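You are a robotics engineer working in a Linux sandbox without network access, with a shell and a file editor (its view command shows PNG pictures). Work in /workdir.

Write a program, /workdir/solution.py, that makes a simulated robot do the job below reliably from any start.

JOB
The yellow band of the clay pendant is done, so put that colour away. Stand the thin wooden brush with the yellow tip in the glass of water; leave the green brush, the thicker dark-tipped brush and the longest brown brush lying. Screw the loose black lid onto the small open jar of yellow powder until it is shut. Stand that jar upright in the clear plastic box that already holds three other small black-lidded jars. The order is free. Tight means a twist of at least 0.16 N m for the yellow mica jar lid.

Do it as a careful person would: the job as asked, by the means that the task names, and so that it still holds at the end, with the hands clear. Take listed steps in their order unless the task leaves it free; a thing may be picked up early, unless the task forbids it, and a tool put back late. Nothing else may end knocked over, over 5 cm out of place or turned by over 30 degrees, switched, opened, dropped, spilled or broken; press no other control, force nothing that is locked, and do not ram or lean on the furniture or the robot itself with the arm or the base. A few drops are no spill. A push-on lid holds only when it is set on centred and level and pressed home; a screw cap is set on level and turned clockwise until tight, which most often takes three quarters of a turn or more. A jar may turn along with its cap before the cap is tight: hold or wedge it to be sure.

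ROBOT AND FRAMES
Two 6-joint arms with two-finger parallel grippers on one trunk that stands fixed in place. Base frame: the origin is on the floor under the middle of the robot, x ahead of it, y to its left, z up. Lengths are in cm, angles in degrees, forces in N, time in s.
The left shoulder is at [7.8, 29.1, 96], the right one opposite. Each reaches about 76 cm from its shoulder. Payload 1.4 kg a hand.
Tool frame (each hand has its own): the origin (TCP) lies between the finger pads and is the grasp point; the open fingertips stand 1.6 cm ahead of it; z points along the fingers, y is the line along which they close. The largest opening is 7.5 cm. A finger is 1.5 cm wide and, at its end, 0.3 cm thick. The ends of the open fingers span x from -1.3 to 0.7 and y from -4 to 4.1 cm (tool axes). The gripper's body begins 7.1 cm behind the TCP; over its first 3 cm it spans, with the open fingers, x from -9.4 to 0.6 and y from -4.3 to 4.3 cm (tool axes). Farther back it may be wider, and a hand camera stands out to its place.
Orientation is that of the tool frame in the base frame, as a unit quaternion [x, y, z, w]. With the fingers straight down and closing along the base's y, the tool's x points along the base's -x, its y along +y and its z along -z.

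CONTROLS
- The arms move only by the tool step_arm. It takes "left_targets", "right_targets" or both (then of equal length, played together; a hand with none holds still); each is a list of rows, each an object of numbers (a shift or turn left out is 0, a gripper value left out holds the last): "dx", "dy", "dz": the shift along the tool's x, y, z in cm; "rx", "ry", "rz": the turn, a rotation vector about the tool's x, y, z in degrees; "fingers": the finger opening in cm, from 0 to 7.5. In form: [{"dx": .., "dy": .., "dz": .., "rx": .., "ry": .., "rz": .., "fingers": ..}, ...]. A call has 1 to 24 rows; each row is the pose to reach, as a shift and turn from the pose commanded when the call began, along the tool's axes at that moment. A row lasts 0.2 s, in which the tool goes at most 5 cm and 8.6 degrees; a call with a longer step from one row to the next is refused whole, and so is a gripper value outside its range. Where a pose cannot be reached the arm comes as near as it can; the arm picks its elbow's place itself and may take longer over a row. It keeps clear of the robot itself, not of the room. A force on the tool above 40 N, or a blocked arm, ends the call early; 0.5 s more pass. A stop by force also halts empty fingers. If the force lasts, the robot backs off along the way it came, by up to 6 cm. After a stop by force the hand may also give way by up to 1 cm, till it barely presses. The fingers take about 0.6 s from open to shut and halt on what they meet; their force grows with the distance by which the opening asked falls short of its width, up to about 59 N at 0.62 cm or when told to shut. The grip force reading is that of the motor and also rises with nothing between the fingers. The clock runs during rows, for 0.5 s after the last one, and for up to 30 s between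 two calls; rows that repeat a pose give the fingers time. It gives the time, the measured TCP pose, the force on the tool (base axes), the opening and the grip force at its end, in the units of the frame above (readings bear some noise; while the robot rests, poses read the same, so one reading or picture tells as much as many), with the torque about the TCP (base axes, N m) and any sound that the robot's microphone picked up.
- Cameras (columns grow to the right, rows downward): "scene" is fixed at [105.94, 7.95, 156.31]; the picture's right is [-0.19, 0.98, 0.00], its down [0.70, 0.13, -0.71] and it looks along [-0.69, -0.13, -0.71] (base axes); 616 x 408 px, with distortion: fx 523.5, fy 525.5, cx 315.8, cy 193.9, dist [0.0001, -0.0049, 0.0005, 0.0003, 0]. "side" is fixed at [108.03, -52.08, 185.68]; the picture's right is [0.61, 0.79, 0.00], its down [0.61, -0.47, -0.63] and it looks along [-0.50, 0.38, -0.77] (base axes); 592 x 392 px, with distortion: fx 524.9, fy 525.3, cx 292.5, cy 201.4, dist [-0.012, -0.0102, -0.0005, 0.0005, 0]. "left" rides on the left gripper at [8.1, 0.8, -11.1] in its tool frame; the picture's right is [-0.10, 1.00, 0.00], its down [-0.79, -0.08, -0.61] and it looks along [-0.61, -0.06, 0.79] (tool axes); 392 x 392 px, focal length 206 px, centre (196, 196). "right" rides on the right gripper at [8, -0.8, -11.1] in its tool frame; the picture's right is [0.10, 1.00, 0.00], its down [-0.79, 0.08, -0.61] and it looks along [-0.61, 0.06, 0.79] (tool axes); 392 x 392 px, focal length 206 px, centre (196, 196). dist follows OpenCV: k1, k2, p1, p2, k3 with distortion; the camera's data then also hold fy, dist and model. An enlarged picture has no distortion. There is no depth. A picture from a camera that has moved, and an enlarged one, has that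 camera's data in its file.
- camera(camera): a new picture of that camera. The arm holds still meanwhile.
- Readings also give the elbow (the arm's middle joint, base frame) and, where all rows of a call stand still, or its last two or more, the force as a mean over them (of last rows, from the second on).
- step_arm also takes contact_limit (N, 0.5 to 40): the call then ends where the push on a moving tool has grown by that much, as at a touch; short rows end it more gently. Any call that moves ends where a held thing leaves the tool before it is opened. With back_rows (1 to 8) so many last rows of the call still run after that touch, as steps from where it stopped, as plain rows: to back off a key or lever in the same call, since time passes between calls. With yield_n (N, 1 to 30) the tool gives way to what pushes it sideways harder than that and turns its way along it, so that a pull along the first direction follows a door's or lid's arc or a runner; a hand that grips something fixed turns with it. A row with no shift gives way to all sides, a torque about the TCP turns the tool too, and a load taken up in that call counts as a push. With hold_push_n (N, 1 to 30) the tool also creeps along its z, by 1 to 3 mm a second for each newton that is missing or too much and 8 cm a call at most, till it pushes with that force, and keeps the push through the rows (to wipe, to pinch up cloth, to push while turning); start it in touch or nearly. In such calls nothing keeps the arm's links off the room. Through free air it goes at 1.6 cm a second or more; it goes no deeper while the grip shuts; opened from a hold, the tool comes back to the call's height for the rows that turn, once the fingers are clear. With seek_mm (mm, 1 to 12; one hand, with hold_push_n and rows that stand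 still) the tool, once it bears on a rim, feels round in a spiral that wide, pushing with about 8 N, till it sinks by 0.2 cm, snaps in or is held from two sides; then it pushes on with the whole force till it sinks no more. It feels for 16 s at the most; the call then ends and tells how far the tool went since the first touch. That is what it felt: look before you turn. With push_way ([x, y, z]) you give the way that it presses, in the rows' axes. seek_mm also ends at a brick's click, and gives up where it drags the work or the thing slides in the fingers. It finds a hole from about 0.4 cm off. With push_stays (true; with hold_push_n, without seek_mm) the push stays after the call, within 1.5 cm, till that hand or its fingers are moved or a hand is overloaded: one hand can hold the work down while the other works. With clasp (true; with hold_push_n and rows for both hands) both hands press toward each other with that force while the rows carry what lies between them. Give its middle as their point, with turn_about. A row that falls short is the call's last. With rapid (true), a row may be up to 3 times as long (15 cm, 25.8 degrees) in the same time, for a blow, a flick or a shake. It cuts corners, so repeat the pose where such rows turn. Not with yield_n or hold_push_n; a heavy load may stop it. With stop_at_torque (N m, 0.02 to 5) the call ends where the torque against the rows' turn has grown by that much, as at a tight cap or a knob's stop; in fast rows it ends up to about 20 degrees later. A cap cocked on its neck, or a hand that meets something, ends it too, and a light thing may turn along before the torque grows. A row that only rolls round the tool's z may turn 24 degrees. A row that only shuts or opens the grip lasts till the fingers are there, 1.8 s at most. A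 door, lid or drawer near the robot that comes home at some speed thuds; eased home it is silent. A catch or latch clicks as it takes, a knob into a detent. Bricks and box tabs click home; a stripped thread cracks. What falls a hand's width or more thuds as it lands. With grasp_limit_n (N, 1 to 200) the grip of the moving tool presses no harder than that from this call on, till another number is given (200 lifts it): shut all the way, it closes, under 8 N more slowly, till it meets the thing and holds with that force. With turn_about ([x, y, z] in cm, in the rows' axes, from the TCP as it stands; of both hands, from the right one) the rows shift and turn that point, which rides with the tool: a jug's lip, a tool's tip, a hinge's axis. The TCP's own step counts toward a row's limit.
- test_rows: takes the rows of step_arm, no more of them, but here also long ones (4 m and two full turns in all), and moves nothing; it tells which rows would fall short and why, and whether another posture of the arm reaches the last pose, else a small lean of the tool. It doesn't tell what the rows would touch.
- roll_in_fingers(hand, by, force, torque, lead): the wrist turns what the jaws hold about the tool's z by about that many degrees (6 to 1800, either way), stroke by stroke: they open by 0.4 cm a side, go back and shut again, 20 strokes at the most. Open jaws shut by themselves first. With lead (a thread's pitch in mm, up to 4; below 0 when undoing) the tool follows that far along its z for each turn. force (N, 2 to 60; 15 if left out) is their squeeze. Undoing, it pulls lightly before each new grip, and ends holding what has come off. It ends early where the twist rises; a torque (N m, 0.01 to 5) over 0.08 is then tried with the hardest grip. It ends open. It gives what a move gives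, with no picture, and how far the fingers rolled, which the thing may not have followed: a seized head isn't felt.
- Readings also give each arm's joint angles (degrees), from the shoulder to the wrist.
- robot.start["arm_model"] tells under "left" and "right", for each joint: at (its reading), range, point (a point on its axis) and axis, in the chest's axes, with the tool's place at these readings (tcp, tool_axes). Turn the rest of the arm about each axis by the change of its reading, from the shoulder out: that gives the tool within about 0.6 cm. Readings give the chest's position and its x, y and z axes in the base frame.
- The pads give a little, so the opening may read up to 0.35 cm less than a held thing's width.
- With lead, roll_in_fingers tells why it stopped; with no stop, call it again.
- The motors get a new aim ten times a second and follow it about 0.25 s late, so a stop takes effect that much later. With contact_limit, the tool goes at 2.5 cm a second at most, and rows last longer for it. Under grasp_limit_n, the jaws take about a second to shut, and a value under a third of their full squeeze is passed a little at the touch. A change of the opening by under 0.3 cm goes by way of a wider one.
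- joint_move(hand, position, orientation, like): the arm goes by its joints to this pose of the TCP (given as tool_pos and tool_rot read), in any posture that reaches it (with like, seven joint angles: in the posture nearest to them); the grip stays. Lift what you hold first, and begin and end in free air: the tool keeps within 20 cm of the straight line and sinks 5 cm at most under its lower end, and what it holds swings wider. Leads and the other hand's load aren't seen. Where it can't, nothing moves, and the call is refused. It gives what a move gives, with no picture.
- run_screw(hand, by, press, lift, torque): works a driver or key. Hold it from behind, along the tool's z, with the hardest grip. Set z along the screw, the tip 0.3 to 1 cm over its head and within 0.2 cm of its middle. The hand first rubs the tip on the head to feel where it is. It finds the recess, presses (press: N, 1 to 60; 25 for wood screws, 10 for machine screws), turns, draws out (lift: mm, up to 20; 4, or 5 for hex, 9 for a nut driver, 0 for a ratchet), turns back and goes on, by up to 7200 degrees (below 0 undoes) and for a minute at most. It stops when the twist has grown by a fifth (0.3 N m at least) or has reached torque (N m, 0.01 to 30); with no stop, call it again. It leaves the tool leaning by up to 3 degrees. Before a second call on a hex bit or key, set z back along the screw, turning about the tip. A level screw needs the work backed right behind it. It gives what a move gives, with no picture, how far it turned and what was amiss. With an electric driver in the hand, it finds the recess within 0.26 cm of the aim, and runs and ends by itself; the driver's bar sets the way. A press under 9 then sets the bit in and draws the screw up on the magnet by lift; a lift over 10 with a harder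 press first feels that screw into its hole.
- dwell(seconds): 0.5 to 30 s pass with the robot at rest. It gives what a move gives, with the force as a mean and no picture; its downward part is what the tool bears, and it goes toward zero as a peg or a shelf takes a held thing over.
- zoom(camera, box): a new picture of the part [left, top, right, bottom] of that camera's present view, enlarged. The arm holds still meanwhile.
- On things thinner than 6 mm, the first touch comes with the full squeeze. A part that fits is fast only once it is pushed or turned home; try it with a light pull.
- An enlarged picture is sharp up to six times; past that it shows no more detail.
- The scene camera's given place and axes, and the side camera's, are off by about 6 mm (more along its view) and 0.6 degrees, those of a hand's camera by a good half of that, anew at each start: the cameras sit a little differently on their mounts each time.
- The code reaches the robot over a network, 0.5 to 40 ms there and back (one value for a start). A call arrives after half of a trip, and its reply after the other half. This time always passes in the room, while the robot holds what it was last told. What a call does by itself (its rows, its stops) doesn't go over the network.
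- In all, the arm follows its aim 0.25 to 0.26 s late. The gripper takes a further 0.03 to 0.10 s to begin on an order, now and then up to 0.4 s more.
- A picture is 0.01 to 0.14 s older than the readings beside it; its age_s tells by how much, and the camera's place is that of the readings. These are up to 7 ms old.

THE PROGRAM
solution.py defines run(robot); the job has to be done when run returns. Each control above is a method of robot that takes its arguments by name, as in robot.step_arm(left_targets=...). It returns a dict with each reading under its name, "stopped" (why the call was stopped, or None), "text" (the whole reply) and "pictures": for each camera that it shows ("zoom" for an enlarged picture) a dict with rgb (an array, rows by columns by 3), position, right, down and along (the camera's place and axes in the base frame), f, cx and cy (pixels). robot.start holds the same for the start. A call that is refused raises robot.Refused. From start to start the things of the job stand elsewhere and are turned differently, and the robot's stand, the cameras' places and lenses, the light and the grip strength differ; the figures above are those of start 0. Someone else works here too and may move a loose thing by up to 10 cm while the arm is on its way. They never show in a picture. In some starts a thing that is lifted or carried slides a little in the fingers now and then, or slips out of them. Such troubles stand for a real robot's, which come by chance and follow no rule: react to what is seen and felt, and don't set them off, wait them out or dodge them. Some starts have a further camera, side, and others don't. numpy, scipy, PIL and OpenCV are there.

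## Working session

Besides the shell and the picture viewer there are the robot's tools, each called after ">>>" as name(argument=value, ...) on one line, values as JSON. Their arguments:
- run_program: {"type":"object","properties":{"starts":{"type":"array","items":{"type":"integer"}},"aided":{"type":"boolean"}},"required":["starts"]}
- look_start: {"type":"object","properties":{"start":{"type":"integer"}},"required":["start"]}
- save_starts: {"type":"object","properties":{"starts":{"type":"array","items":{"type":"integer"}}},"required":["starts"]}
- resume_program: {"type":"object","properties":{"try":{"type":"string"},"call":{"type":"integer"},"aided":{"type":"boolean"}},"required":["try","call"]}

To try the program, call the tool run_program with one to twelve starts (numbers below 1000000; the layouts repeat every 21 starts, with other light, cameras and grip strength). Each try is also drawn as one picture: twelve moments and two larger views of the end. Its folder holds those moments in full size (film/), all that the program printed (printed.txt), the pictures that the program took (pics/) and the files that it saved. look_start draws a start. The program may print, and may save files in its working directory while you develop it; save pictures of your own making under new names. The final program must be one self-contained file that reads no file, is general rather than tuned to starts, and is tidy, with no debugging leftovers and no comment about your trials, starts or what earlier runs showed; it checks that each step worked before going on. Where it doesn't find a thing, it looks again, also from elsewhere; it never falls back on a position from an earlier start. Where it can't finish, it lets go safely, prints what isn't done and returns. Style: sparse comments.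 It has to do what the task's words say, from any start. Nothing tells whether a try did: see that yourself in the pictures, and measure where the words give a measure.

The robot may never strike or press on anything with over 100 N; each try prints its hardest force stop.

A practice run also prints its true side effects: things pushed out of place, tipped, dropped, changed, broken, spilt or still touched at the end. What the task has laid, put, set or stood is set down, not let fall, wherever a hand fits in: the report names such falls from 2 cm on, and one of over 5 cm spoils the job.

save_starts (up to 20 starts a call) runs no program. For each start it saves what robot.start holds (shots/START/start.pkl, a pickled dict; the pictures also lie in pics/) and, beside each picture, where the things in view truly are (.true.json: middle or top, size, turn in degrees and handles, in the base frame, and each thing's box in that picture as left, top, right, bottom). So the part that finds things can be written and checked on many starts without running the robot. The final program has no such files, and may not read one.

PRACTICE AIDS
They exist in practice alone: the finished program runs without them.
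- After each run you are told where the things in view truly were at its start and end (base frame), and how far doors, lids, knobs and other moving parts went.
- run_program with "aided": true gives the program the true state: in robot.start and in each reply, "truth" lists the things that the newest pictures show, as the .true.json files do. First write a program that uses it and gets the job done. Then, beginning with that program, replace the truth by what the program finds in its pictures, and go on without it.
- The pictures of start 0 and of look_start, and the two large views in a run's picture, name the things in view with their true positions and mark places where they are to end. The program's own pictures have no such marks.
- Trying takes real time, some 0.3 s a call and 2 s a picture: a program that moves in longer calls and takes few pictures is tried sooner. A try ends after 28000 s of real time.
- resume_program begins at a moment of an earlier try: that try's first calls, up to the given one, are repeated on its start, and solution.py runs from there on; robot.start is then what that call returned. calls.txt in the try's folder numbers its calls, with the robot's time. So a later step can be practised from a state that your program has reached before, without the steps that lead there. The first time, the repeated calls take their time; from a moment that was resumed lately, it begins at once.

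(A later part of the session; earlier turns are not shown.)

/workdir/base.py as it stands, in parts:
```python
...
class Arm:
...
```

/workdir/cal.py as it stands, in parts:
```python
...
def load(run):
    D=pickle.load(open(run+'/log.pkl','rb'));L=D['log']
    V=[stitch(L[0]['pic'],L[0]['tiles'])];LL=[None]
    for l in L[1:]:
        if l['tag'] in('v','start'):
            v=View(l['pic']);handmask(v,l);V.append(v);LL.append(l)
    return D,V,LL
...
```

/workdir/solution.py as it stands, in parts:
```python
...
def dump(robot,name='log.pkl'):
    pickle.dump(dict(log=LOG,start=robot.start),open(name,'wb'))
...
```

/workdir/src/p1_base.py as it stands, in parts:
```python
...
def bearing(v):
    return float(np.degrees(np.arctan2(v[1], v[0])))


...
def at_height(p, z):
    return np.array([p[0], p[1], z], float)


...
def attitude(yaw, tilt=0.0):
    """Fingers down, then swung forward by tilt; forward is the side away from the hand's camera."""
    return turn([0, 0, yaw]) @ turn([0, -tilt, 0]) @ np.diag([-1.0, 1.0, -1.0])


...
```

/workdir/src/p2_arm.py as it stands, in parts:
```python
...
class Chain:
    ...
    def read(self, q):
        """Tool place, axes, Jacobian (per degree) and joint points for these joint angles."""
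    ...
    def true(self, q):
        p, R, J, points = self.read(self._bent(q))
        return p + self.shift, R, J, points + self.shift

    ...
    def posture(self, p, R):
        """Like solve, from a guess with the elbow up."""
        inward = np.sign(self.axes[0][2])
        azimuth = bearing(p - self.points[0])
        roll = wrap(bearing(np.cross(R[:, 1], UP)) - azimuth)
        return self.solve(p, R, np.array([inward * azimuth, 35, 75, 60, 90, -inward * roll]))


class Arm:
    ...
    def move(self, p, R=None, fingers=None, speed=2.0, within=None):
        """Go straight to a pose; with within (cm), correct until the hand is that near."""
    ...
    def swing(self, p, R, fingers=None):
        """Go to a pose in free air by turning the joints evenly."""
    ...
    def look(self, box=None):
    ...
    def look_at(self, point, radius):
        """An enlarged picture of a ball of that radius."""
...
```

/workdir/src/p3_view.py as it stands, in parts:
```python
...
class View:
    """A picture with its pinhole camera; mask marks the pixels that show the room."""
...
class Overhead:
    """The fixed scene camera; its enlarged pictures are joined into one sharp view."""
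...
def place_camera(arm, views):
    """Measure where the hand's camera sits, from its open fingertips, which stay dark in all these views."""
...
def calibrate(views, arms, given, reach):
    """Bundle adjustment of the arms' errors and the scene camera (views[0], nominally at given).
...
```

```bash
cd /workdir && cat src/p3_view.py && cat t_cal.py
```

```text
# ---------------------------------------------------------------- pictures

def camera_axes(picture):
    return orthonormal(np.array([picture["right"], picture["down"], picture["along"]], float).T)


class View:
    """A picture with its pinhole camera; mask marks the pixels that show the room."""

    def __init__(self, picture):
        self.rgb = np.asarray(picture["rgb"], np.uint8)
        self.C, self.R = np.array(picture["position"], float), camera_axes(picture)
        self.f, self.c = float(picture["f"]), np.array([picture["cx"], picture["cy"]]) - 0.5
        self.mask = np.full(self.rgb.shape[:2], 255, np.uint8)
        self.arm = None

    def pixel(self, points):
        x = (np.asarray(points, float) - self.C) @ self.R
        return x[..., :2] / np.maximum(x[..., 2:], 1e-2) * self.f + self.c

    def ray(self, pixels):
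        n = (np.asarray(pixels, float) - self.c) / self.f
        return np.concatenate([n, np.ones_like(n[..., :1])], -1) @ self.R.T

    def on_level(self, pixels, z):
        ray = self.ray(pixels)
        return self.C + ray * ((z - self.C[2]) / ray[..., 2])[..., None]

    def scale(self, point):
        """Pixels to the cm at a point."""
        return self.f / max((point - self.C) @ self.R[:, 2], 1.0)

    def sample(self, image, pixels):
        flat = np.clip(pixels, -9, 3e4).astype(np.float32).reshape(-1, pixels.shape[-2], 2)
        values = cv2.remap(image, flat[..., 0], flat[..., 1], cv2.INTER_LINEAR)
        return values.reshape(pixels.shape[:-1] + image.shape[2:])

    def shows(self, pixels):
        return self.sample(self.mask, pixels) > 250

    def box_around(self, point, radius):
        size = np.array(self.rgb.shape[1::-1], float)
        reach = np.ptp(self.pixel(point + radius * np.vstack([np.eye(3), -np.eye(3)])), axis=0)
        span = size * np.clip((reach / size).max(), 1 / 6, 1)
        corner = np.clip(self.pixel(point) - span / 2, 0, size - span)
        return [int(v) for v in np.r_[corner, corner + span]]

    def hide(self, points):
        outline = cv2.convexHull(np.clip(self.pixel(points), -9000, 9000).astype(np.int32))
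        cv2.fillConvexPoly(self.mask, outline, 0)

    def hide_gripper(self, gap):
        p, R = self.tool
        finger = np.array([(0.8, -0.12, 1.72), (0.8, 0.5, 1.72), (-0.2, -0.12, 1.72), (0.9, 2.9, -6), (0.9, -0.12, -6),
                           (-9, -0.12, -6), (-9, 2.9, -6)]) + [0, gap / 2, 0]
        body = np.array(list(itertools.product((-10, 0.6), (-7, 7), (-5.5, -12))))
        for part in (finger, finger * [1, -1, 1], body):
            self.hide(part @ R.T + p)

    def top(self, z, grid):
        """The picture laid onto the level z, and where it is valid."""
        onto = np.array([[0, 1 / grid.res, grid.x], [1 / grid.res, 0, grid.y], [0, 0, z]]) - np.outer(self.C, UP)
        H = np.array([[self.f, 0, self.c[0]], [0, self.f, self.c[1]], [0, 0, 1]]) @ self.R.T @ onto
        size = grid.shape[::-1]
        rgb = cv2.warpPerspective(self.rgb, H, size, flags=cv2.INTER_CUBIC | cv2.WARP_INVERSE_MAP,
                                  borderMode=cv2.BORDER_REPLICATE)
        valid = cv2.warpPerspective(self.mask, H, size, flags=cv2.INTER_NEAREST | cv2.WARP_INVERSE_MAP) > 0
        depth = H[2, 0] * np.arange(size[0]) + H[2, 1] * np.arange(size[1])[:, None] + H[2, 2]
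        return rgb, valid & (depth > 1) & (self.f ** 2 * (self.C[2] - z) > 12 * depth ** 3)


class Grid:
    """A raster over the worktop: rows run along x, columns along y, res cells to the cm."""

    def __init__(self, res, area=AREA):
        self.res, self.x, self.y = res, area[0], area[2]
        self.shape = int((area[1] - area[0]) * res) + 1, int((area[3] - area[2]) * res) + 1

    @classmethod
    def around(cls, p, radius, res):
        return cls(res, (p[0] - radius, p[0] + radius, p[1] - radius, p[1] + radius))

    def place(self, row, column, z):
        row, column = np.broadcast_arrays(row, column)
        return np.stack([self.x + row / self.res, self.y + column / self.res, np.full(row.shape, float(z))], -1)

    def places(self, z):
        return self.place(np.arange(self.shape[0])[:, None], np.arange(self.shape[1]), z)

    def sample(self, image, points):
        cells = ((points[..., :2] - [self.x, self.y]) * self.res).astype(np.float32).reshape(-1, points.shape[-2], 2)
        values = cv2.remap(image, cells[..., 1], cells[..., 0], cv2.INTER_LINEAR)
        return values.reshape(points.shape[:-1] + image.shape[2:])


class Overhead:
    """The fixed scene camera; its enlarged pictures are joined into one sharp view."""

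    def __init__(self, robot):
        self.robot = robot
        given = View(robot.start["pictures"]["scene"])
        self.C, self.R = given.C, given.R

    def look(self, area=AREA, detail=18.0, height=8.0):
        whole = self.robot.camera(camera="scene")["pictures"]["scene"]
        view = View(whole)
        view.C, view.R = self.C, self.R
        size = np.array(view.rgb.shape[1::-1])
        spots = np.concatenate([Grid(1, area).places(z).reshape(-1, 3) for z in (WORKTOP, WORKTOP + height)])
        zoom = np.clip(detail / view.scale(spots.mean(0)), 1.5, 6)
        spots = np.clip(view.pixel(spots), 0, size - 1)
        tile = (size / zoom).astype(int)
        first = np.minimum(spots.min(0), size - tile)
        last = np.maximum(spots.max(0) - tile, first)
        counts = np.ceil((last - first) / (tile - 5)).astype(int) + 1
        tiles = []
        for corner in itertools.product(*(np.linspace(a, b, n).astype(int) for a, b, n in zip(first, last, counts))):
            if ((spots >= corner) & (spots <= corner + tile)).all(1).any():
                box = [int(v) for v in np.r_[corner, corner + tile]]
                tiles.append(View(self.robot.zoom(camera="scene", box=box)["pictures"]["zoom"]))
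        self._join(view, tiles, whole.get("fy", whole["f"]))
        return view

    def look_at(self, p, radius, detail=24.0, height=5.0):
        return self.look((p[0] - radius, p[0] + radius, p[1] - radius, p[1] + radius), detail, height)

    @staticmethod
    def _join(view, tiles, fy):
        f = tiles[0].f
        c = np.max([t.c * f / t.f for t in tiles], 0)
        size = tuple(int(v) for v in c + np.max([(t.rgb.shape[1::-1] - t.c) * f / t.f for t in tiles], 0))

        def lay(image, focal, centre, **options):
            k = f / np.asarray(focal)
            return cv2.warpAffine(image, np.c_[np.diag(k), c - k * centre], size, **options).astype(np.float32)

        whole = lay(view.rgb, (view.f, fy), view.c).max(2)
        total, weight = np.zeros(size[::-1] + (3,), np.float32), np.zeros(size[::-1], np.float32)
        for t in tiles:
            rgb = lay(t.rgb, (t.f, t.f), t.c, flags=cv2.INTER_CUBIC, borderMode=cv2.BORDER_REPLICATE)
            inner = cv2.distanceTransform(np.pad(t.mask[1:-1, 1:-1], 1), cv2.DIST_C, 3)
            inner, bright = lay(inner, (t.f, t.f), t.c) ** 3, rgb.max(2)
            both = (inner > 1) & (bright > 20) & (bright < 240) & (whole < 240)
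            gain = np.median(whole[both] / bright[both]) if both.any() else 1.0
            total += rgb * (gain * inner)[..., None]
            weight += inner
        view.rgb = np.clip(total / np.maximum(weight, 1e-6)[..., None], 0, 255).astype(np.uint8)
        view.mask, view.f, view.c = np.uint8(weight > 0) * 255, f, c


# ---------------------------------------------------------------- calibration

def place_camera(arm, views):
    """Measure where the hand's camera sits, from its open fingertips, which stay dark in all these views."""
    view, (p, R) = views[0], views[0].tool
    bright = np.sort([v.rgb.max(2) for v in views], 0)[-2].astype(np.float32)
    across, along = np.meshgrid(np.arange(-1.3, 1.3, 0.01), np.arange(-2, 1.6, 0.01))
    apex, spread, slopes = np.array([0.63, 0.0, 1.48]), arm.gap + 0.34, []
    for side in (-1, 1):
        plane = apex + np.stack([0.8 * along, side * spread / 2 + across, 0.6 * along], -1)
        patch = view.sample(bright, view.pixel(plane @ R.T + p))
        dark = patch < (np.percentile(patch[:60], 15) + np.median(patch[240:])) / 2
        labels = cv2.connectedComponents(np.uint8(dark))[1]
        finger = labels == np.bincount(labels[:30][dark[:30]]).argmax()
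        end = np.flatnonzero(finger.sum(1) > 8).max()
        rows = slice(max(end - 15, 0), end + 1)
        ray = np.array([plane[end, 0, 0], plane[rows, :, 1][finger[rows]].mean(), plane[end, 0, 2]]) - R.T @ (view.C - p)
        slopes.append(ray / ray[2])
    eye = apex - np.mean(slopes, 0) * spread / (slopes[1][1] - slopes[0][1])
    if np.linalg.norm(eye - arm.eye) > 1.8 or abs(slopes[1][0] - slopes[0][0]) > 0.012:
        return False
    arm.eye = eye
    return True


def features(view):
    grid = Grid(12)
    rgb, valid = view.top(WORKTOP + 0.7, grid)
    valid = cv2.erode(np.uint8(valid), np.ones((9, 9), np.uint8))
    x, y, w, h = cv2.boundingRect(valid)
    if min(w, h) < 30:
        return None
    sift = cv2.SIFT_create(nfeatures=2500, contrastThreshold=0.012, edgeThreshold=12, enable_precise_upscale=True)
    keys, looks = sift.detectAndCompute(cv2.cvtColor(rgb[y:y + h, x:x + w], cv2.COLOR_RGB2GRAY), valid[y:y + h, x:x + w])
    if len(keys) < 10:
        return None
    cells = np.array([k.pt for k in keys]) + [x, y]
    places = grid.place(cells[:, 1], cells[:, 0], WORKTOP + 0.7)
    return {"place": places, "ray": (view.pixel(places) - view.c) / view.f,
            "look": np.sqrt(looks / np.maximum(looks.sum(1, keepdims=True), 1)),
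            "angle": np.array([k.angle for k in keys]), "size": np.array([k.size for k in keys])}


def matches(a, b, reach):
    likeness = a["look"] @ b["look"].T
    for axis in (0, 1):
        likeness[np.abs(a["place"][:, axis, None] - b["place"][:, axis]) > reach] = 0
    i, j = np.arange(len(likeness)), likeness.argmax(1)
    best, mutual = likeness[i, j], likeness.argmax(0)[j] == i
    likeness[i, j] = 0
    good = (mutual & (1 - best < 0.6 * (1 - np.maximum(likeness.max(1), 0.7)))
            & (np.abs(wrap(a["angle"] - b["angle"][j])) < 25) & (np.abs(np.log(a["size"] / b["size"][j])) < 0.45))
    i, j = i[good], j[good]
    if len(i) >= 8:
        agree = cv2.findHomography(a["place"][i, :2], b["place"][j, :2], cv2.RANSAC, 2.0)[1]
        if agree is not None and agree.sum() >= 7:
            return zip(i[agree[:, 0] > 0], j[agree[:, 0] > 0])
    return []


def landmarks(views, reach):
    """Spots seen in several views: their rough places, and per sighting the view, the spot and the ray."""
    found, parent = [features(v) for v in views], {}

    def root(node):
        while parent.setdefault(node, node) != node:
            node = parent[node]
        return node

    for a, b in itertools.combinations([k for k, f in enumerate(found) if f], 2):
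        for i, j in matches(found[a], found[b], reach):
            parent[root((a, i))] = root((b, j))
    tracks, places, sightings = {}, [], []
    for node in list(parent):
        tracks.setdefault(root(node), []).append(node)
    for track in tracks.values():
        seen = {v for v, _ in track}
        if len(seen) == len(track) and (len(track) > 2 or 0 in seen):
            sightings += [(v, len(places), *found[v]["ray"][i]) for v, i in track]
            places.append(np.mean([found[v]["place"][i] for v, i in track], 0))
    if len(places) < 40:
        raise Trouble("the cameras see too little in common")
    sightings = np.array(sightings)
    return np.array(places), sightings[:, 0].astype(int), sightings[:, 1].astype(int), sightings[:, 2:]


def calibrate(views, arms, given, reach):
    """Bundle adjustment of the arms' errors and the scene camera (views[0], nominally at given).

    Returns the places of the landmarks that the scene camera confirms, and each view's count of good sightings.
    """
    X, of_view, of_spot, rays = landmarks(views, reach)
    n, m = len(views), len(Chain.SPREAD)
    own = m * len(arms)
    spread = np.r_[np.tile(Chain.SPREAD, len(arms)), [0.45] * 6, ([0.07] * 3 + [0.15] * 3) * (n - 1)]
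    state = np.r_[np.concatenate([arm.chain.errors for arm in arms]), np.zeros(6 * n)]
    state[own:own + 6] = np.r_[views[0].C - given.C, turn_of(views[0].R @ given.R.T)]

    def cameras(state):
        for k, arm in enumerate(arms):
            arm.chain.set_errors(state[k * m:(k + 1) * m].copy())
        views[0].C, views[0].R = given.C, given.R
        for view in views[1:]:
            view.arm.mount(view)
        extra = state[own:].reshape(n, 6)
        return np.array([v.C for v in views]) + extra[:, :3], turn(extra[:, 3:]) @ np.array([v.R for v in views])

    C, R = cameras(state)
    D = np.c_[np.zeros((6 * n, own)), np.eye(6 * n)]
    for k in range(own):
        C1, R1 = cameras(state + 0.1 * (np.arange(len(state)) == k))
        D[:, k] = np.c_[C1 - C, turn_of(R1 @ R.transpose(0, 2, 1))].ravel() / 0.1
    for step in range(24):
        C, R = cameras(state)
        sight = X[of_spot] - C[of_view]
        x = np.einsum("nji,nj->ni", R[of_view], sight)
        gain = np.linalg.norm(sight, axis=1)[:, None] / 0.04
        miss = (x[:, :2] / x[:, 2:] - rays) * gain
        J = np.concatenate([np.broadcast_to(np.eye(2), (len(x), 2, 2)), -x[:, :2, None] / x[:, 2:, None]], 2)
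        J_spot = (J * (gain / x[:, 2:])[..., None]) @ R[of_view].transpose(0, 2, 1)
        J_view = np.concatenate([-J_spot, np.radians(J_spot @ skew(sight))], 2)
        slack = max(1.0, 4 * reach * 0.75 ** step)
        weight = (1 / (slack + (miss ** 2).sum(1) / slack) ** 2)[:, None, None]
        W_view, W_spot = weight * J_view.transpose(0, 2, 1), weight * J_spot.transpose(0, 2, 1)
        H, g = np.zeros((n, n, 6, 6)), np.zeros((n, 6))
        V, h = np.tile(1e-3 * np.eye(3), (len(X), 1, 1)), np.zeros((len(X), 3))
        np.add.at(H, (of_view, of_view), W_view @ J_view)
        np.add.at(g, of_view, (W_view @ miss[..., None])[..., 0])
        np.add.at(V, of_spot, W_spot @ J_spot)
        np.add.at(h, of_spot, (W_spot @ miss[..., None])[..., 0])
        rise = X[:, 2] - np.median(X[:, 2])
        V[:, 2, 2] += 0.02 / (1 + rise ** 2)
        h[:, 2] += 0.02 * rise / (1 + rise ** 2)
        B = np.zeros((len(X), n, 6, 3))
        B[of_spot, of_view] = W_view @ J_spot
        B, V = B.reshape(len(X), 6 * n, 3), np.linalg.inv(V)
        BV, B = (M.transpose(1, 0, 2).reshape(6 * n, -1) for M in (B @ V, B))
        H = H.transpose(0, 2, 1, 3).reshape(6 * n, 6 * n) - BV @ B.T
        change = -np.linalg.solve(D.T @ H @ D + np.diag(spread ** -2.0), D.T @ (g.ravel() - BV @ h.ravel()) + state / spread ** 2)
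        state = state + change
        X = X - (V @ (h + (B.T @ D @ change).reshape(-1, 3))[..., None])[..., 0]
    for view, place, axes in zip(views, *cameras(state)):
        view.C, view.R = place, axes
    good = (miss ** 2).sum(1) < 6
    support = np.bincount(of_spot[good], minlength=len(X))
    confirmed = [s for s in of_spot[good & (of_view == 0)] if support[s] > 1]
    return X[confirmed], np.bincount(of_view[good], minlength=n)


import sys,pickle,time,glob
for f in sorted(glob.glob('src/p[123]*.py')): exec(open(f).read())
np.set_printoptions(suppress=True,linewidth=220,precision=2)
class Fake: pass
for st in (0,1,8,15):
    run=f'runs/007_start{st}';D=pickle.load(open(run+'/log.pkl','rb'));L=D['log'];rb=Fake();rb.start=D['start']
    Rt,Ct,_,_,LL,_,_=pickle.load(open(run+'/true.pkl','rb'))
    sc=View(L[0]['pic']);Overhead._join(sc,[View(t) for t in L[0]['tiles']],L[0]['pic']['fy'])
    arms={s:Arm(rb,s) for s in('left','right')}
    def mk(l):
        a=arms[l['side']];v=View(l['pic']);v.q=a.chain.solve(l['p'],l['R'],l['q'],a.chain.read)[0];v.arm=a;a.mount(v);v.hide_gripper(l['gap']);return v
    for s,a in arms.items():
        e=a.eye.copy();print(s,place_camera(a,[mk(l) for l in L if l['side']==s and l['tag']=='z'][:4]),a.eye-e,end='; ')
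    print()
    allv=[mk(l) for l in L[1:] if l['tag'] in('v','start')]
    V=[sc]+[allv[i] for i in (0,2,4,6,9,11,14,16,18,21,22)]
    t=time.time()
    for reach in (9,3.5):
        X,cnt=calibrate(V,list(arms.values()),View(L[0]['pic']),reach)
    print(' t',round(time.time()-t),len(X),cnt,'z pct',np.percentile(X[:,2],[5,15,30,50]))
    for s,a in arms.items():
        E=[]
        for i,v in enumerate(allv):
            if v.arm is a: a.mount(v);E.append(np.r_[v.C-Ct[i+1],turn_of(v.R@Rt[i+1].T)])
        print('  ',s,'mean',np.median(E,0),'sd',np.std(E,0),a.chain.errors[:6])
```

View /workdir/start0/pics/000_scene.png

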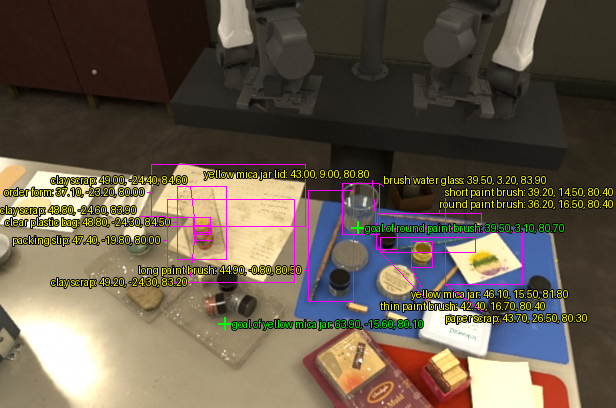

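```bash
cd /workdir && cat base.py exp4.py && ls runs/007_start0 && python3 -c "
import json
d=json.load(open('shots/0/pics/'+sorted(__import__('os').listdir('shots/0/pics'))[0]))
print(str(d)[:300])
import glob
print(glob.glob('shots/0/*'),glob.glob('shots/0/pics/*'))
"
```

```text
import time, pickle, numpy as np, cv2
from scipy.spatial.transform import Rotation as Rot
np.set_printoptions(suppress=True,linewidth=220,precision=2)
DOWN=np.array([[-1.,0,0],[0,1,0],[0,0,-1]])
def Rz(a): return Rot.from_euler('z',a,degrees=True).as_matrix()
def Ry(a): return Rot.from_euler('y',a,degrees=True).as_matrix()
def Rx(a): return Rot.from_euler('x',a,degrees=True).as_matrix()
def rv(R): return Rot.from_matrix(R).as_rotvec(degrees=True)
def mat(v): return Rot.from_rotvec(v,degrees=True).as_matrix()
def ortho(M):
    u,_,v=np.linalg.svd(M); return u@v
class Kin:
    def __init__(s,start,side):
        m=start['arm_model'][side]; k=[0,1,3,4,5,6]; s.k=k
        o=np.array(start['chest position'])
        s.at=np.array(m['at'])[k]; s.lim=np.array(m['range'])[k]; s.pt=np.array(m['point'])[k]+o
        s.ax=np.array(m['axis'])[k]; s.ax/=np.linalg.norm(s.ax,axis=1)[:,None]
        s.p0=np.array(m['tcp'])+o; s.R0=ortho(np.array(m['tool_axes']).T)
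    def fk(s,q,jac=False):
        R=np.eye(3);t=np.zeros(3);A=[];P=[]
        for a,c,d in zip(s.ax,s.pt,np.radians(q-s.at)):
            A.append(R@a);P.append(R@c+t)
            M=cv2.Rodrigues(a*d)[0]; t=R@(c-M@c)+t; R=R@M
        p=R@s.p0+t; R=R@s.R0
        if not jac: return p,R
        A=np.array(A);P=np.array(P)
        return p,R,np.vstack([np.cross(A,p-P).T*np.pi/180,A.T]),P
    def ik(s,p,R,q=None):
        q=(s.at if q is None else q).astype(float).copy()
        for _ in range(60):
            pp,RR,J,_=s.fk(q,True); e=np.r_[p-pp,rv(R@RR.T)]
            if np.abs(e).max()<1e-3: break
            W=np.array([1,1,1,.4,.4,.4]);J=J*W[:,None]
            d=np.linalg.solve(J.T@J+1e-4*np.eye(6),J.T@(e*W)); q+=d*min(1,20/np.abs(d).max())
        return q,(np.min(np.minimum(q-s.lim[:,0],s.lim[:,1]-q)) if np.abs(e).max()<0.02 else -99)
LOG=[]
class Arm:
    def __init__(s,robot,side):
        s.robot,s.side=robot,side
        s.kin=Kin(robot.start if 'arm_model' in robot.start else START,side)
        s.take(robot.start)
        s.cp,s.cR=s.p.copy(),s.R.copy()
    def take(s,r):
        s.r=r
        s.p=np.array(r[s.side+'_tool_pos'],float); s.R=Rot.from_quat(r[s.side+'_tool_rot']).as_matrix()
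        s.q=np.array(r[s.side+'_joint angles'])[s.kin.k]; s.F=np.array(r[s.side+'_force']); s.T=np.array(r[s.side+'_wrist_torque'])
        s.gap=r[s.side+'_finger_gap']; s.gf=r[s.side+'_grip_force']
    def send(s,poses,fingers=None,**kw):
        rows=[]
        for p,R in poses:
            d=s.cR.T@(p-s.cp); w=rv(s.cR.T@R)
            row=dict(zip(['dx','dy','dz','rx','ry','rz'],map(float,[*d,*w])))
            if fingers is not None: row['fingers']=float(fingers)
            rows.append(row)
        r=s.robot.step_arm(**{s.side+'_targets':rows},**kw)
        s.take(r)
        s.cp,s.cR=poses[-1][0].copy(),poses[-1][1].copy()
        if r['stopped']: print('STOP',r['stopped'])
        return r
    def go(s,p=None,R=None,fingers=None,v=3.,w=7.,hold=0,**kw):
        p=s.cp if p is None else np.array(p,float); R=s.cR if R is None else R
        p0,R0=s.cp.copy(),s.cR.copy(); a=rv(R0.T@R)
        n=int(max(1,np.ceil(np.linalg.norm(p-p0)/v),np.ceil(np.linalg.norm(a)/w)))
        P=[(p0+(p-p0)*k/n,R0@mat(a*k/n)) for k in range(1,n+1)]+[(p,R)]*hold
        q=s.q
        for pp,RR in P[:n]:
            q,m=s.kin.ik(pp,RR,q)
            if m<1: print('LIMIT',pp,q,m)
        for i in range(0,len(P),20):
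            r=s.send(P[i:i+20],fingers,**kw)
            if r['stopped']: break
        return r
    def show(s,tag=''):
        print(tag,'t=%.1f'%s.r['time_s'],'p',s.p,'err',np.round(s.p-s.cp,2),'rerr',np.round(rv(s.R@s.cR.T),1),'F',s.F,'T',s.T,'gap',s.gap,s.gf,'q',s.q)
    def snap(s,box=None,tag=''):
        r=s.robot.camera(camera=s.side) if box is None else s.robot.zoom(camera=s.side,box=box)
        pic=list(r['pictures'].values())[0]
        LOG.append(dict(tag=tag,side=s.side,pic=pic,truth=r.get('truth'),p=s.p,R=s.R,q=s.q,gap=s.gap,box=box,cp=s.cp,cR=s.cR,F=s.F,T=s.T))
        return pic
def camR(p): return ortho(np.array([p['right'],p['down'],p['along']]).T)
def project(pic,X):
    x=(np.array(X,float)-pic['position'])@camR(pic)
    return x[...,:2]/x[...,2:]*pic['f']+[pic['cx'],pic['cy']]
def zoom_at(robot,cam,X,half):
    pic=robot.start['pictures'][cam]; u=project(pic,X); h=half*pic['f']/np.linalg.norm(np.array(X)-pic['position'])
    H,W=pic['rgb'].shape[:2]
    box=[max(0,u[0]-h*1.5),max(0,u[1]-h),min(W,u[0]+h*1.5),min(H,u[1]+h)]
    return robot.zoom(camera=cam,box=[int(b) for b in box])
def dump(robot,name='log.pkl'):
    pickle.dump(dict(log=LOG,start=robot.start),open(name,'wb'))
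def mosaic(robot,cam='scene',res=18.):
    pic=robot.camera(camera=cam)['pictures'][cam];H,W=pic['rgb'].shape[:2]
    u=project(pic,[(x,y,z) for x in (26,74) for y in (-38,38) for z in (80,86)])
    lo=np.maximum(u.min(0),0);hi=np.minimum(u.max(0),[W,H])
    k=np.clip(res*np.linalg.norm(np.array([48,0,80])-pic['position'])/pic['f'],2,6)
    w,h=int(W/k),int(H/k);tiles=[]
    g=np.array([(x,y,z) for x in np.arange(26,75,2) for y in np.arange(-38,39,2) for z in (80,86)]);g=project(pic,g)
    for y in np.linspace(lo[1],hi[1]-h,int(np.ceil((hi[1]-lo[1]-4)/(h-4)))):
        for x in np.linspace(lo[0],hi[0]-w,int(np.ceil((hi[0]-lo[0]-4)/(w-4)))):
            x=int(max(x,0));y=int(max(y,0))
            if not ((g>[x,y])&(g<[x+w,y+h])).all(1).any(): continue
            t=robot.zoom(camera=cam,box=[x,y,x+w,y+h])['pictures']['zoom'];t['box']=[x,y,x+w,y+h];tiles.append(t)
    LOG.append(dict(tag='mosaic',side=cam,pic=pic,tiles=tiles))
def run(robot):
    mosaic(robot)
    L=Arm(robot,'left');R=Arm(robot,'right')
    def tour(A,views):
        p0,R0=A.cp.copy(),A.cR.copy()
        A.snap(tag='start')
        A.snap([120,130,280,290],tag='tips')
        for p,yaw,t,r in views:
            Rm=Rz(yaw)@Ry(-t)@Rx(r)@DOWN
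            q,m=A.kin.ik(np.array(p,float),Rm,A.q)
            if m<3: print('skip',p,yaw,t,q); continue
            A.go(p,Rm,hold=2,v=4,w=8); A.snap(tag='v'); A.snap([98,20,294,216],tag='z')
        A.go(p0,R0,v=4,w=8)
    tour(L,[((36,16,96),0,0,0),((40,26,95),10,0,0),((46,22,94),0,12,0),((52,14,93),-20,20,0),((44,10,93),-25,8,0),((41,4,93),-40,8,0),((40,2,95),-85,15,0),((36,8,96),-85,35,0),((40,14,93),-85,0,0),((40,14,93),-85,-15,0),((42,16,93),30,0,0),((42,16,93),70,0,0),((40,16,94),0,0,20),((40,16,94),0,0,-20)])
    tour(R,[((36,-14,96),0,0,0),((42,-24,96),0,5,0),((46,-14,95),20,10,0),((54,-16,95),10,25,0),((63,-13,93),15,40,0),((54,-4,93),30,35,0),((48,6,94),35,35,0),((44,2,95),40,20,0),((40,-8,95),70,0,0),((42,-14,95),-40,0,0)])
    dump(robot)
cal.pkl
calls.txt
film
film.png
log.pkl
pics
printed.txt
solution.py
top.png
true.pkl
{'position': [20.71, 17.68, 111.13], 'right': [0.1049, 0.9945, -0.0058], 'down': [0.7894, -0.0797, 0.6087], 'along': [0.6049, -0.0684, -0.7934], 'f': 206.3, 'cx': 196.0, 'cy': 196.0, 'age_s': 0.043}
['shots/0/start.pkl', 'shots/0/pics'] ['shots/0/pics/000_scene.png', 'shots/0/pics/000_left.json', 'shots/0/pics/000_left.png', 'shots/0/pics/000_side.true.json', 'shots/0/pics/000_scene.json', 'shots/0/pics/000_scene.true.json', 'shots/0/pics/000_right.true.json', 'shots/0/pics/000_right.png', 'shots/0/pics/000_left.true.json', 'shots/0/pics/000_side.json', 'shots/0/pics/000_right.json', 'shots/0/pics/000_side.png']
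```

```bash
cd /workdir && head -c 1500 runs/007_start0/calls.txt; echo; df -h /workdir | tail -1; du -sh runs; python3 -c "
import json
for t in json.load(open('shots/0/pics/000_scene.true.json')): print(t)
" | head -30 | cut -c1-300
```

```text
1 0.1 s camera
2 0.1 s zoom
3 0.1 s zoom
4 0.1 s zoom
5 0.1 s zoom
6 0.2 s zoom
7 0.2 s zoom
8 0.2 s zoom
9 0.2 s zoom
10 0.3 s zoom
11 0.3 s camera
12 0.3 s zoom
13 1.9 s step_arm
14 1.9 s camera
15 1.9 s zoom
16 3.4 s step_arm
17 3.5 s camera
18 3.5 s zoom
19 4.8 s step_arm
20 4.8 s camera
21 4.8 s zoom
22 6.4 s step_arm
23 6.4 s camera
24 6.4 s zoom
25 8.1 s step_arm
26 8.1 s camera
27 8.1 s zoom
28 9.4 s step_arm
29 9.4 s camera
30 9.5 s zoom
31 11.6 s step_arm
32 11.6 s camera
33 11.7 s zoom
34 13.2 s step_arm
35 13.2 s camera
36 13.2 s zoom
37 15.2 s step_arm
38 15.2 s camera
39 15.2 s zoom
40 16.5 s step_arm
41 16.5 s camera
42 16.6 s zoom
43 20.5 s step_arm
44 20.5 s camera
45 20.6 s zoom
46 22.7 s step_arm
47 22.7 s camera
48 22.7 s zoom
49 25.7 s step_arm
50 25.7 s camera
51 25.7 s zoom
52 27.1 s step_arm
53 27.1 s camera
54 27.1 s zoom
55 28.4 s step_arm
56 28.4 s camera
57 28.5 s zoom
58 30.0 s step_arm
59 30.0 s camera
60 30.1 s zoom
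61 31.6 s step_arm
62 31.6 s camera
63 31.6 s zoom
64 33.1 s step_arm
65 33.2 s camera
66 33.2 s zoom
67 34.7 s step_arm
68 34.7 s camera
69 34.7 s zoom
70 36.5 s step_arm
71 36.5 s camera
72 36.5 s zoom
73 38.1 s step_arm
74 38.1 s camera
75 38.1 s zoom
76 39.4 s step_arm
77 39.4 s camera
78 39.5 s zoom
79 41.4 s step_arm
80 41.4 s camera
81 41.5 s zoom
82 45.2 s step_arm
83 45.2 s camera
84 45.2 s zoom
85 47.0 s step_arm

/dev/vda        252G  1.8G   80G   3% /
333M	runs
time_s
things
```

```bash
cd /workdir && cat > devwrap.py <<'EOF'


# ================================================================ development wrapper
import pickle as _pickle, time as _time, traceback as _tb
np.set_printoptions(suppress=True, linewidth=220, precision=2)
_run = run


class _Recorder:
    def __init__(self, robot, old, upto):
        self._robot, self._old, self._upto, self.calls = robot, old, upto, []
        self.start = old["start"] if old else robot.start
        self.Refused = robot.Refused
        self._warned = False

    def __getattr__(self, name):
        def call(**kw):
            n = len(self.calls)
            if self._old and n < self._upto:
                oname, okw, reply = self._old["calls"][n]
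                if oname != name:
                    raise RuntimeError(f"replay diverges at call {n + 1}: {oname} vs {name}")
                if str(okw) != str(kw) and not self._warned:
                    self._warned = True
                    print("replay args differ from call", n + 1)
            else:
                try:
                    reply = getattr(self._robot, name)(**kw)
                except self.Refused as e:
                    reply = e.args
            self.calls.append((name, kw, reply))
            if isinstance(reply, tuple):
                raise self.Refused(*reply)
            return reply
        return call


def run(robot):
    old = _pickle.load(open(f"/workdir/runs/{_REPLAY[0]}/rec.pkl", "rb")) if _REPLAY else None
    rec = _Recorder(robot, old, _REPLAY[1] if _REPLAY else 0)
    globals()["REC"] = rec
    try:
        _run(rec)
    except Exception:
        print(_tb.format_exc()[-700:])
    finally:
        _pickle.dump({"start": rec.start, "calls": rec.calls}, open("rec.pkl", "wb"))
        print("calls", len(rec.calls))
EOF
cat > build.py <<'EOF'
"""build.py final | dev [extra.py ...] [run:call]"""
import sys,glob
mode=sys.argv[1];extra=[a for a in sys.argv[2:] if a.endswith('.py')];rep=[a for a in sys.argv[2:] if ':' in a]
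txt='\n\n'.join(open(f).read().strip('\n')+'\n' for f in sorted(glob.glob('src/p*.py'))+extra)
if mode=='dev':
    txt+='\n_REPLAY = %r\n'%((rep[0].split(':')[0],int(rep[0].split(':')[1])) if rep else None,)+open('devwrap.py').read()
compile(txt,'solution.py','exec');open('solution.py','w').write(txt);print(len(txt.splitlines()),'lines')
EOF
python3 - <<'EOF'
import json
for t in json.load(open('/workdir/shots/0/pics/000_scene.true.json'))['things']: print(str(t)[:260])
EOF
```

```text
{'name': 'round paint brush', 'centre': [36.2, 16.5, 80.4], 'size': [20.0, 0.6, 0.6], 'yaw': 92.0, 'tilt': 0, 'foot_top_z': [80.0, 80.7], 'box': [377, 213, 481, 226]}
{'name': 'water cup', 'top': [39.5, 3.1, 80.7], 'size': [4.1, 4.1], 'yaw': -90.0}
{'name': 'yellow mica jar', 'centre': [46.1, 15.5, 81.8], 'size': [3.5, 3.5, 3.3], 'yaw': 161.0, 'tilt': 0, 'foot_top_z': [80.1, 83.4], 'box': [411, 241, 432, 267]}
{'name': 'clear pigment box', 'top': [63.9, -15.6, 80.1], 'size': [15.3, 11.3], 'yaw': -116.0}
{'name': 'short paint brush', 'centre': [39.2, 14.5, 80.4], 'size': [17.8, 0.7, 0.7], 'yaw': -79.0, 'tilt': 0, 'foot_top_z': [80.0, 80.8], 'box': [370, 227, 464, 231]}
{'name': 'brush water glass', 'centre': [39.5, 3.2, 83.9], 'size': [6.8, 6.6, 7.5], 'yaw': -90.0, 'tilt': 1, 'foot_top_z': [80.1, 87.7], 'box': [342, 183, 379, 234]}
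{'name': 'order form', 'centre': [37.1, -23.2, 80.0], 'corners': [[44.6, -9.5, 80.0], [30.6, -9.0, 80.1], [29.6, -36.9, 80.0], [43.6, -37.4, 80.0]], 'top_z': 80.2, 'own_corners': [[30.6, -9.0, 80.1], [29.6, -36.9, 80.0], [43.6, -37.4, 80.0], [44.6, -9.5, 80.0]
{'name': 'thin paint brush', 'centre': [42.4, 16.7, 80.4], 'size': [18.3, 0.5, 0.5], 'yaw': -69.0, 'tilt': 0, 'foot_top_z': [80.0, 80.7], 'box': [380, 237, 475, 252]}
{'name': 'yellow mica jar lid', 'centre': [43.0, 9.0, 80.8], 'size': [3.6, 3.6, 1.4], 'yaw': -90.0, 'tilt': 0, 'foot_top_z': [80.1, 81.6], 'box': [376, 229, 397, 249]}
{'name': 'long paint brush', 'centre': [44.9, -0.8, 80.5], 'size': [27.8, 0.8, 0.8], 'yaw': -7.0, 'tilt': 1, 'foot_top_z': [80.0, 81.0], 'box': [308, 190, 353, 301]}
{'name': 'clay scrap', 'centre': [49.0, -24.4, 84.6], 'size': [3.2, 2.5, 0.7], 'yaw': 168.0, 'tilt': 1, 'foot_top_z': [84.3, 85.0], 'box': [194, 217, 210, 232]}
{'name': 'clear plastic bag', 'centre': [48.8, -24.3, 84.5], 'corners': [[53.3, -25.1, 81.7], [50.7, -20.2, 83.3], [44.3, -23.5, 89.6], [47.0, -28.5, 81.7]], 'top_z': 89.6, 'box': [177, 186, 226, 259]}
{'name': 'packing slip', 'centre': [47.4, -19.8, 80.0], 'corners': [[55.9, -11.3, 80.0], [42.7, -8.7, 80.0], [38.9, -28.3, 80.0], [52.1, -30.9, 80.0]], 'top_z': 80.1, 'own_corners': [[42.7, -8.7, 80.0], [38.9, -28.3, 80.0], [52.1, -30.9, 80.0], [55.9, -11.3, 8
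{'name': 'clay scrap', 'centre': [48.8, -24.6, 83.9], 'size': [3.5, 2.9, 0.8], 'yaw': -124.0, 'tilt': 1, 'foot_top_z': [83.5, 84.3], 'box': [193, 217, 210, 234]}
{'name': 'paper scrap', 'centre': [43.7, 26.5, 80.3], 'corners': [[50.2, 23.9, 80.8], [44.3, 33.4, 80.4], [37.3, 29.0, 80.7], [43.1, 19.7, 81.3]], 'top_z': 81.3, 'own_corners': [[37.3, 29.0, 80.7], [43.1, 19.7, 81.3], [50.2, 23.9, 80.8], [44.3, 33.4, 80.4]], '
{'name': 'clay scrap', 'centre': [49.2, -24.3, 83.2], 'size': [4.2, 2.9, 0.7], 'yaw': -170.0, 'tilt': 1, 'foot_top_z': [82.8, 83.5], 'box': [194, 225, 211, 240]}
```

```bash
cd /workdir && python3 - <<'EOF'
import pickle,glob,numpy as np
np.set_printoptions(suppress=True,linewidth=220,precision=1)
for s in list(range(0,24,2))+[41,100,1003]:
    st=pickle.load(open(f'shots/{s}/start.pkl','rb'))
    print(s,st['left_tool_pos'],st['right_tool_pos'],st['chest position'],np.array(st['pictures']['scene']['position']),st['pictures']['scene']['f'],st['left_finger_gap'], 'side' in st['pictures'])
EOF
cat > e1.py <<'EOF'
SURVEY = {"left": [(40, 24, 95, 10, 0), (50, 14, 93, -20, 18), (41, 6, 93.5, -35, 8), (39, 14, 93, -85, 0), (42, 16, 93, 45, 0)],
          "right": [(42, -22, 96, 0, 5), (54, -16, 95, 10, 25), (52, -2, 94, 35, 32), (42, -4, 95, 40, 15)]}
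PARK = {"left": np.array([26.0, 30, 100]), "right": np.array([26.0, -30, 100])}

def survey(robot):
    arms = {s: Arm(robot, s) for s in ("left", "right")}
    over = Overhead(robot)
    views = [over.look()]
    views += [a.look() for a in arms.values()]
    arms["right"].swing(PARK["right"], attitude(0))
    for s, a in arms.items():
        tips = []
        for x, y, z, yaw, tilt in SURVEY[s]:
            a.swing(np.array([x, y, z], float), attitude(yaw, tilt))
            views.append(a.look())
            tips.append(a.look([98, 100, 294, 296]))
        e = a.eye.copy()
        print(s, place_camera(a, tips), a.eye - e)
        a.swing(PARK[s], attitude(0))
    given = View(robot.start["pictures"]["scene"])
    for reach in (9, 3.5):
        X, cnt = calibrate(views, list(arms.values()), given, reach)
    over.C, over.R = views[0].C, views[0].R
    print(len(X), cnt, np.percentile(X[:, 2], [5, 15, 30, 50]), [a.chain.errors[:6] for a in arms.values()])
    return arms, over, views

def truth(robot, name):
    t = robot.start["truth"]
    t = t["things"] if isinstance(t, dict) else t
    return [x for x in t if x["name"] == name][0]

def show(a, tag=""):
    print(tag, len(REC.calls), "p", a.p, "tilt", np.round(a.R[:2, 2] * 57.3, 1), "yaw %.1f" % bearing(-a.R[:, 0]), "F", a.force, "T", a.torque, "gap", a.gap, a.stopped or "")
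EOF
cat > e2.py <<'EOF'
def run(robot):
    arms, over, views = survey(robot)
    L = arms["left"]
    lid, jar = (np.array(truth(robot, n)["centre"]) for n in ("yellow mica jar lid", "yellow mica jar"))
    R = attitude(35)
    L.swing(at_height(lid, 91), R, fingers=5.5); show(L)
    L.move(at_height(lid, 86), R, within=0.1); show(L)
    L.look(); over.look_at(lid, 5)
    L.move(at_height(lid, 83.6), R, within=0.08, speed=1); show(L)
    L.look(); over.look_at(lid, 5)
EOF
python3 build.py dev e1.py e2.py
```

```text
0 [28.72, 16.84, 99.94] [31.1, -11.83, 99.77] [-0.01, -0.0, 96.01] [105.9   8.  156.3] 523.5 7.51 True
2 [30.69, 13.22, 99.77] [26.05, -8.34, 99.79] [-0.01, 0.0, 96.01] [109.4   3.7 152.3] 534.9 7.51 True
4 [30.34, 13.8, 99.78] [29.47, -15.14, 99.69] [0.0, -0.0, 95.99] [102.1   7.7 154.2] 555.8 7.49 True
6 [25.8, 9.13, 99.76] [25.73, -9.35, 99.74] [-0.0, 0.01, 96.01] [ 84.3  39.1 156.6] 565.3 7.5 True
8 [29.66, 14.97, 99.76] [29.45, -15.33, 99.71] [0.01, 0.01, 96.0] [139.2   2.2 164.2] 565.3 7.49 True
10 [29.93, 14.18, 99.75] [30.58, -12.96, 99.78] [-0.0, -0.0, 95.99] [ 83.4 -30.9 166.3] 395.6 7.5 True
12 [31.8, 10.22, 99.82] [25.81, -8.72, 99.7] [-0.0, 0.01, 95.99] [ 66.1  61.9 146.6] 565.3 7.49 True
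14 [31.22, 11.53, 99.83] [30.31, -13.8, 99.79] [0.0, 0.01, 95.99] [ 88.4 -33.5 161.5] 402.6 7.5 True
16 [30.02, 14.27, 99.8] [30.39, -13.59, 99.74] [-0.0, -0.02, 95.98] [102.9  42.3 139. ] 565.3 7.49 True
18 [29.7, 15.39, 99.72] [29.59, -15.19, 99.71] [-0.01, -0.01, 95.98] [ 89.7 -25.2 167.3] 401.2 7.49 True
20 [31.0, 12.04, 99.78] [31.08, -12.08, 99.79] [0.01, 0.0, 95.99] [101.1  37.  146.7] 565.3 7.51 True
22 [30.61, 12.91, 99.82] [31.38, -11.38, 99.8] [0.01, -0.0, 96.0] [ 85.  -37.1 162.4] 398.3 7.5 True
41 [26.12, 46.14, 99.53] [30.45, -14.35, 100.1] [0.0, -0.0, 96.0] [ 96.5  69.2 146.5] 553.0 7.5 True
100 [30.62, 13.1, 99.79] [30.97, -12.52, 99.75] [-0.0, -0.03, 96.01] [ 91.8  36.  156.7] 565.3 7.5 True
1003 [29.64, 15.44, 99.76] [30.26, -14.82, 100.1] [0.01, 0.0, 96.0] [ 83.9 -72.4 189.9] 565.3 7.51 True
663 lines
```

>>> run_program(starts=[0], aided=true)

```text
start 0: the program ran to its end; ended at 30 s after 45 calls; force stops 0; side effects: none; picture: runs/008_start0/film.png
truly, at the start (base frame, cm): round paint brush middle [36.2, 16.5, 80.4], turned 92.0 degrees; water cup top [39.5, 3.1, 80.7], turned -90.0 degrees; yellow mica jar middle [46.1, 15.5, 81.8], turned 161.0 degrees; clear pigment box top [63.9, -15.6, 80.1], turned -116.0 degrees; short paint brush middle [39.2, 14.5, 80.4], turned -79.0 degrees; brush water glass middle [39.5, 3.2, 83.9], turned -90.0 degrees; order form middle [37.1, -23.2, 80.0], its own corners [[30.6, -9.0, 80.1], [29.6, -36.9, 80.0], [43.6, -37.4, 80.0], [44.6, -9.5, 80.0]], 100% lying open; thin paint brush middle [42.4, 16.7, 80.4], turned -69.0 degrees; yellow mica jar lid middle [43.0, 9.0, 80.8], turned -90.0 degrees; long paint brush middle [44.9, -0.8, 80.5], turned -7.0 degrees; clay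 scrap middle [49.0, -24.4, 84.6], turned 168.0 degrees; clear plastic bag middle [48.8, -24.3, 84.5]; packing slip middle [47.4, -19.8, 80.0], its own corners [[42.7, -8.7, 80.0], [38.9, -28.3, 80.0], [52.1, -30.9, 80.0], [55.9, -11.3, 80.0]], 100% lying open; clay scrap middle [48.8, -24.6, 83.9], turned -124.0 degrees; paper scrap middle [43.7, 26.5, 80.3], its own corners [[37.3, 29.0, 80.7], [43.1, 19.7, 81.3], [50.2, 23.9, 80.8], [44.3, 33.4, 80.4]], 100% lying open; clay scrap middle [49.2, -24.3, 83.2], turned -170.0 degrees
truly, at the end (base frame, cm): round paint brush middle [36.2, 16.5, 80.4], turned 92.0 degrees; water cup top [39.5, 3.1, 80.7], turned -90.0 degrees; yellow mica jar middle [46.1, 15.5, 81.8], turned 161.0 degrees; clear pigment box top [63.9, -15.6, 80.1], turned -116.0 degrees; order form middle [37.1, -23.2, 80.0], its own corners [[30.6, -9.0, 80.1], [29.6, -36.9, 80.0], [43.6, -37.4, 80.0], [44.6, -9.5, 80.0]], 100% lying open; paper scrap middle [43.7, 26.5, 80.3], its own corners [[37.3, 29.0, 80.7], [43.1, 19.7, 81.3], [50.2, 23.9, 80.8], [44.3, 33.4, 80.4]], 100% lying open; oval clay pendant middle [45.0, 27.3, 80.3], turned -60.0 degrees; short paint brush middle [39.2, 14.5, 80.4], turned -79.0 degrees; paper wipe middle [41.8, -42.8, 80.6], its own corners [[36.2, -38.9, 80.9], [36.4, -46.9, 81.0], [47.3, -46.7, 81.1], [47.1, -38.4, 81.1]], 73% lying open; clay scrap middle [49.0, -24.4, 84.6], turned 168.0 degrees; clear plastic bag middle [48.8, -24.3, 84.5]; clay scrap middle [48.8, -24.6, 83.9], turned -124.0 degrees; thin paint brush middle [42.4, 16.7, 80.4], turned -69.0 degrees; clay scrap middle [48.7, -24.6, 82.4], turned -138.0 degrees; clay scrap middle [49.2, -24.3, 83.2], turned -170.0 degrees; purple mica jar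 lid middle [50.3, 34.9, 83.0], turned 92.0 degrees
left True [ 0.19  0.04 -0.16]
right True [-0.48 -0.35 -0.16]
189 [196  44  61  81 129 137 127 132  94  64  98 115] [79.89 79.92 79.95 80.  ] [array([-0.29,  0.03, -0.01, -7.94, -0.31,  3.46]), array([-0.2 ,  0.02, -0.  , -0.39, -0.4 , -0.58])]
Traceback (most recent call last):
  File "solution.py", line 658, in run
    _run(rec)
    ~~~~^^^^^
  File "solution.py", line 609, in run
    L.swing(at_height(lid, 91), R, fingers=5.5); show(L)
    ~~~~~~~^^^^^^^^^^^^^^^^^^^^^^^^^^^^^^^^^^^^
  File "solution.py", line 229, in swing
    raise Trouble(f"the {self.side} hand cannot reach {np.round(p, 1)}")
<run_path>.Trouble: the left hand cannot reach [43.  9. 91.]

calls 45
```

```bash
cd /workdir && cat > off.py <<'EOF'
"""offline helpers: load(run, extra files) -> namespace with the real code and a replaying robot"""
import glob,pickle,sys,numpy as np
np.set_printoptions(suppress=True,linewidth=220,precision=2)
class End(Exception): pass
class Replay:
    class Refused(Exception): pass
    def __init__(s,run):
        d=pickle.load(open(f'/workdir/runs/{run}/rec.pkl','rb'));s.start=d['start'];s.old=d['calls'];s.calls=[]
    def __getattr__(s,name):
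        def call(**kw):
            if len(s.calls)>=len(s.old): raise End()
            n,k,r=s.old[len(s.calls)]
            if n!=name: raise End(f'diverges at {len(s.calls)+1}: {n} vs {name}')
            s.calls.append((n,k,r))
            if isinstance(r,tuple): raise s.Refused(*r)
            return r
        return call
def code(*extra):
    g={}
    for f in sorted(glob.glob('/workdir/src/p*.py'))+list(extra): exec(compile(open(f).read(),f,'exec'),g)
    return g
EOF
cat > tmp/a.py <<'EOF'
import sys;sys.path.insert(0,'.')
from off import *
globals().update(code('e1.py'))
rb=Replay('008_start0');arms,over,views=survey(rb)
L=arms['left'];print(L.chain.limits)
for z in (91,88,86,83,81):
  for yaw,t in((35,0),(35,5),(0,0),(-35,0),(-85,0)):
    print(z,yaw,t,*L.chain.posture(np.array([43,9,z]),attitude(yaw,t)))
EOF
python3 tmp/a.py
```

```text
left True [ 0.19  0.04 -0.16]
right True [-0.48 -0.35 -0.16]
189 [196  44  61  81 129 137 127 132  94  64  98 115] [79.89 79.92 79.95 80.  ] [array([-0.29,  0.03, -0.01, -7.94, -0.31,  3.46]), array([-0.2 ,  0.02, -0.  , -0.39, -0.4 , -0.58])]
[[-148.  173.]
 [ -88.  118.]
 [   2.  175.]
 [ -88.   88.]
 [   2.  178.]
 [-118.  118.]]
91 35 0 [23.27 52.13 45.78 90.19 90.28 54.52] -2.1856329224508784
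91 35 5 [24.78 48.16 52.25 85.11 94.6  55.93] 2.8890164155104827
91 0 0 [25.59 61.88 27.34 98.92 90.3  21.84] -10.91899850551735
91 -35 0 [ 28.59  68.67  13.77 105.65  90.32 -10.17] -90.0
91 -85 0 [ 32.35  53.63  43.02  91.45  90.35 -56.41] -3.4459047123574322
88 35 0 [23.27 51.71 53.38 83.02 90.28 54.52] 4.982926891946164
88 35 5 [24.78 48.17 59.05 78.3  94.6  55.93] 9.696924144147644
88 0 0 [25.59 58.72 40.34 89.08 90.3  21.84] -1.0806833732477799
88 -35 0 [ 28.59  60.98  36.03  91.14  90.32 -10.17] -3.1369518125955835
88 -85 0 [ 32.35  52.93  51.14  84.02  90.35 -56.41] 3.9761805981815
86 35 0 [23.27 52.11 57.21 78.79 90.28 54.52] 9.208531435697353
86 35 5 [24.78 48.74 62.59 74.19 94.6  55.93] 13.812013107870484
86 0 0 [25.59 58.36 45.58 84.2  90.3  21.84] 3.797094769096205
86 -35 0 [ 28.59  60.25  41.98  85.91  90.32 -10.17] 2.08523198984075
86 -85 0 [ 32.35  53.23  55.15  79.72  90.35 -56.41] 8.275230650540053
83 35 0 [23.27 53.44 61.63 73.03 90.28 54.52] 14.972949821882011
83 35 5 [24.78 50.26 66.77 68.49 94.6  55.93] 19.51356315914019
83 0 0 [25.59 59.02 51.14 77.97 90.3  21.84] 10.029270666447005
83 -35 0 [ 28.59  60.61  48.11  79.42  90.32 -10.17] 8.57879948373909
83 -85 0 [ 32.35  54.47  59.73  73.9   90.35 -56.41] 14.096652722577133
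81 35 0 [23.27 54.75 63.86 69.5  90.28 54.52] 18.503859480283182
81 35 5 [24.78 51.65 68.91 64.95 94.6  55.93] 23.04685748768182
81 0 0 [25.59 60.02 53.83 74.29 90.3  21.84] 13.712714575271349
81 -35 0 [ 28.59  61.5   50.98  75.66  90.32 -10.17] 12.338271305989707
81 -85 0 [ 32.35  55.72  62.02  70.36  90.35 -56.41] 17.64450614760294
```

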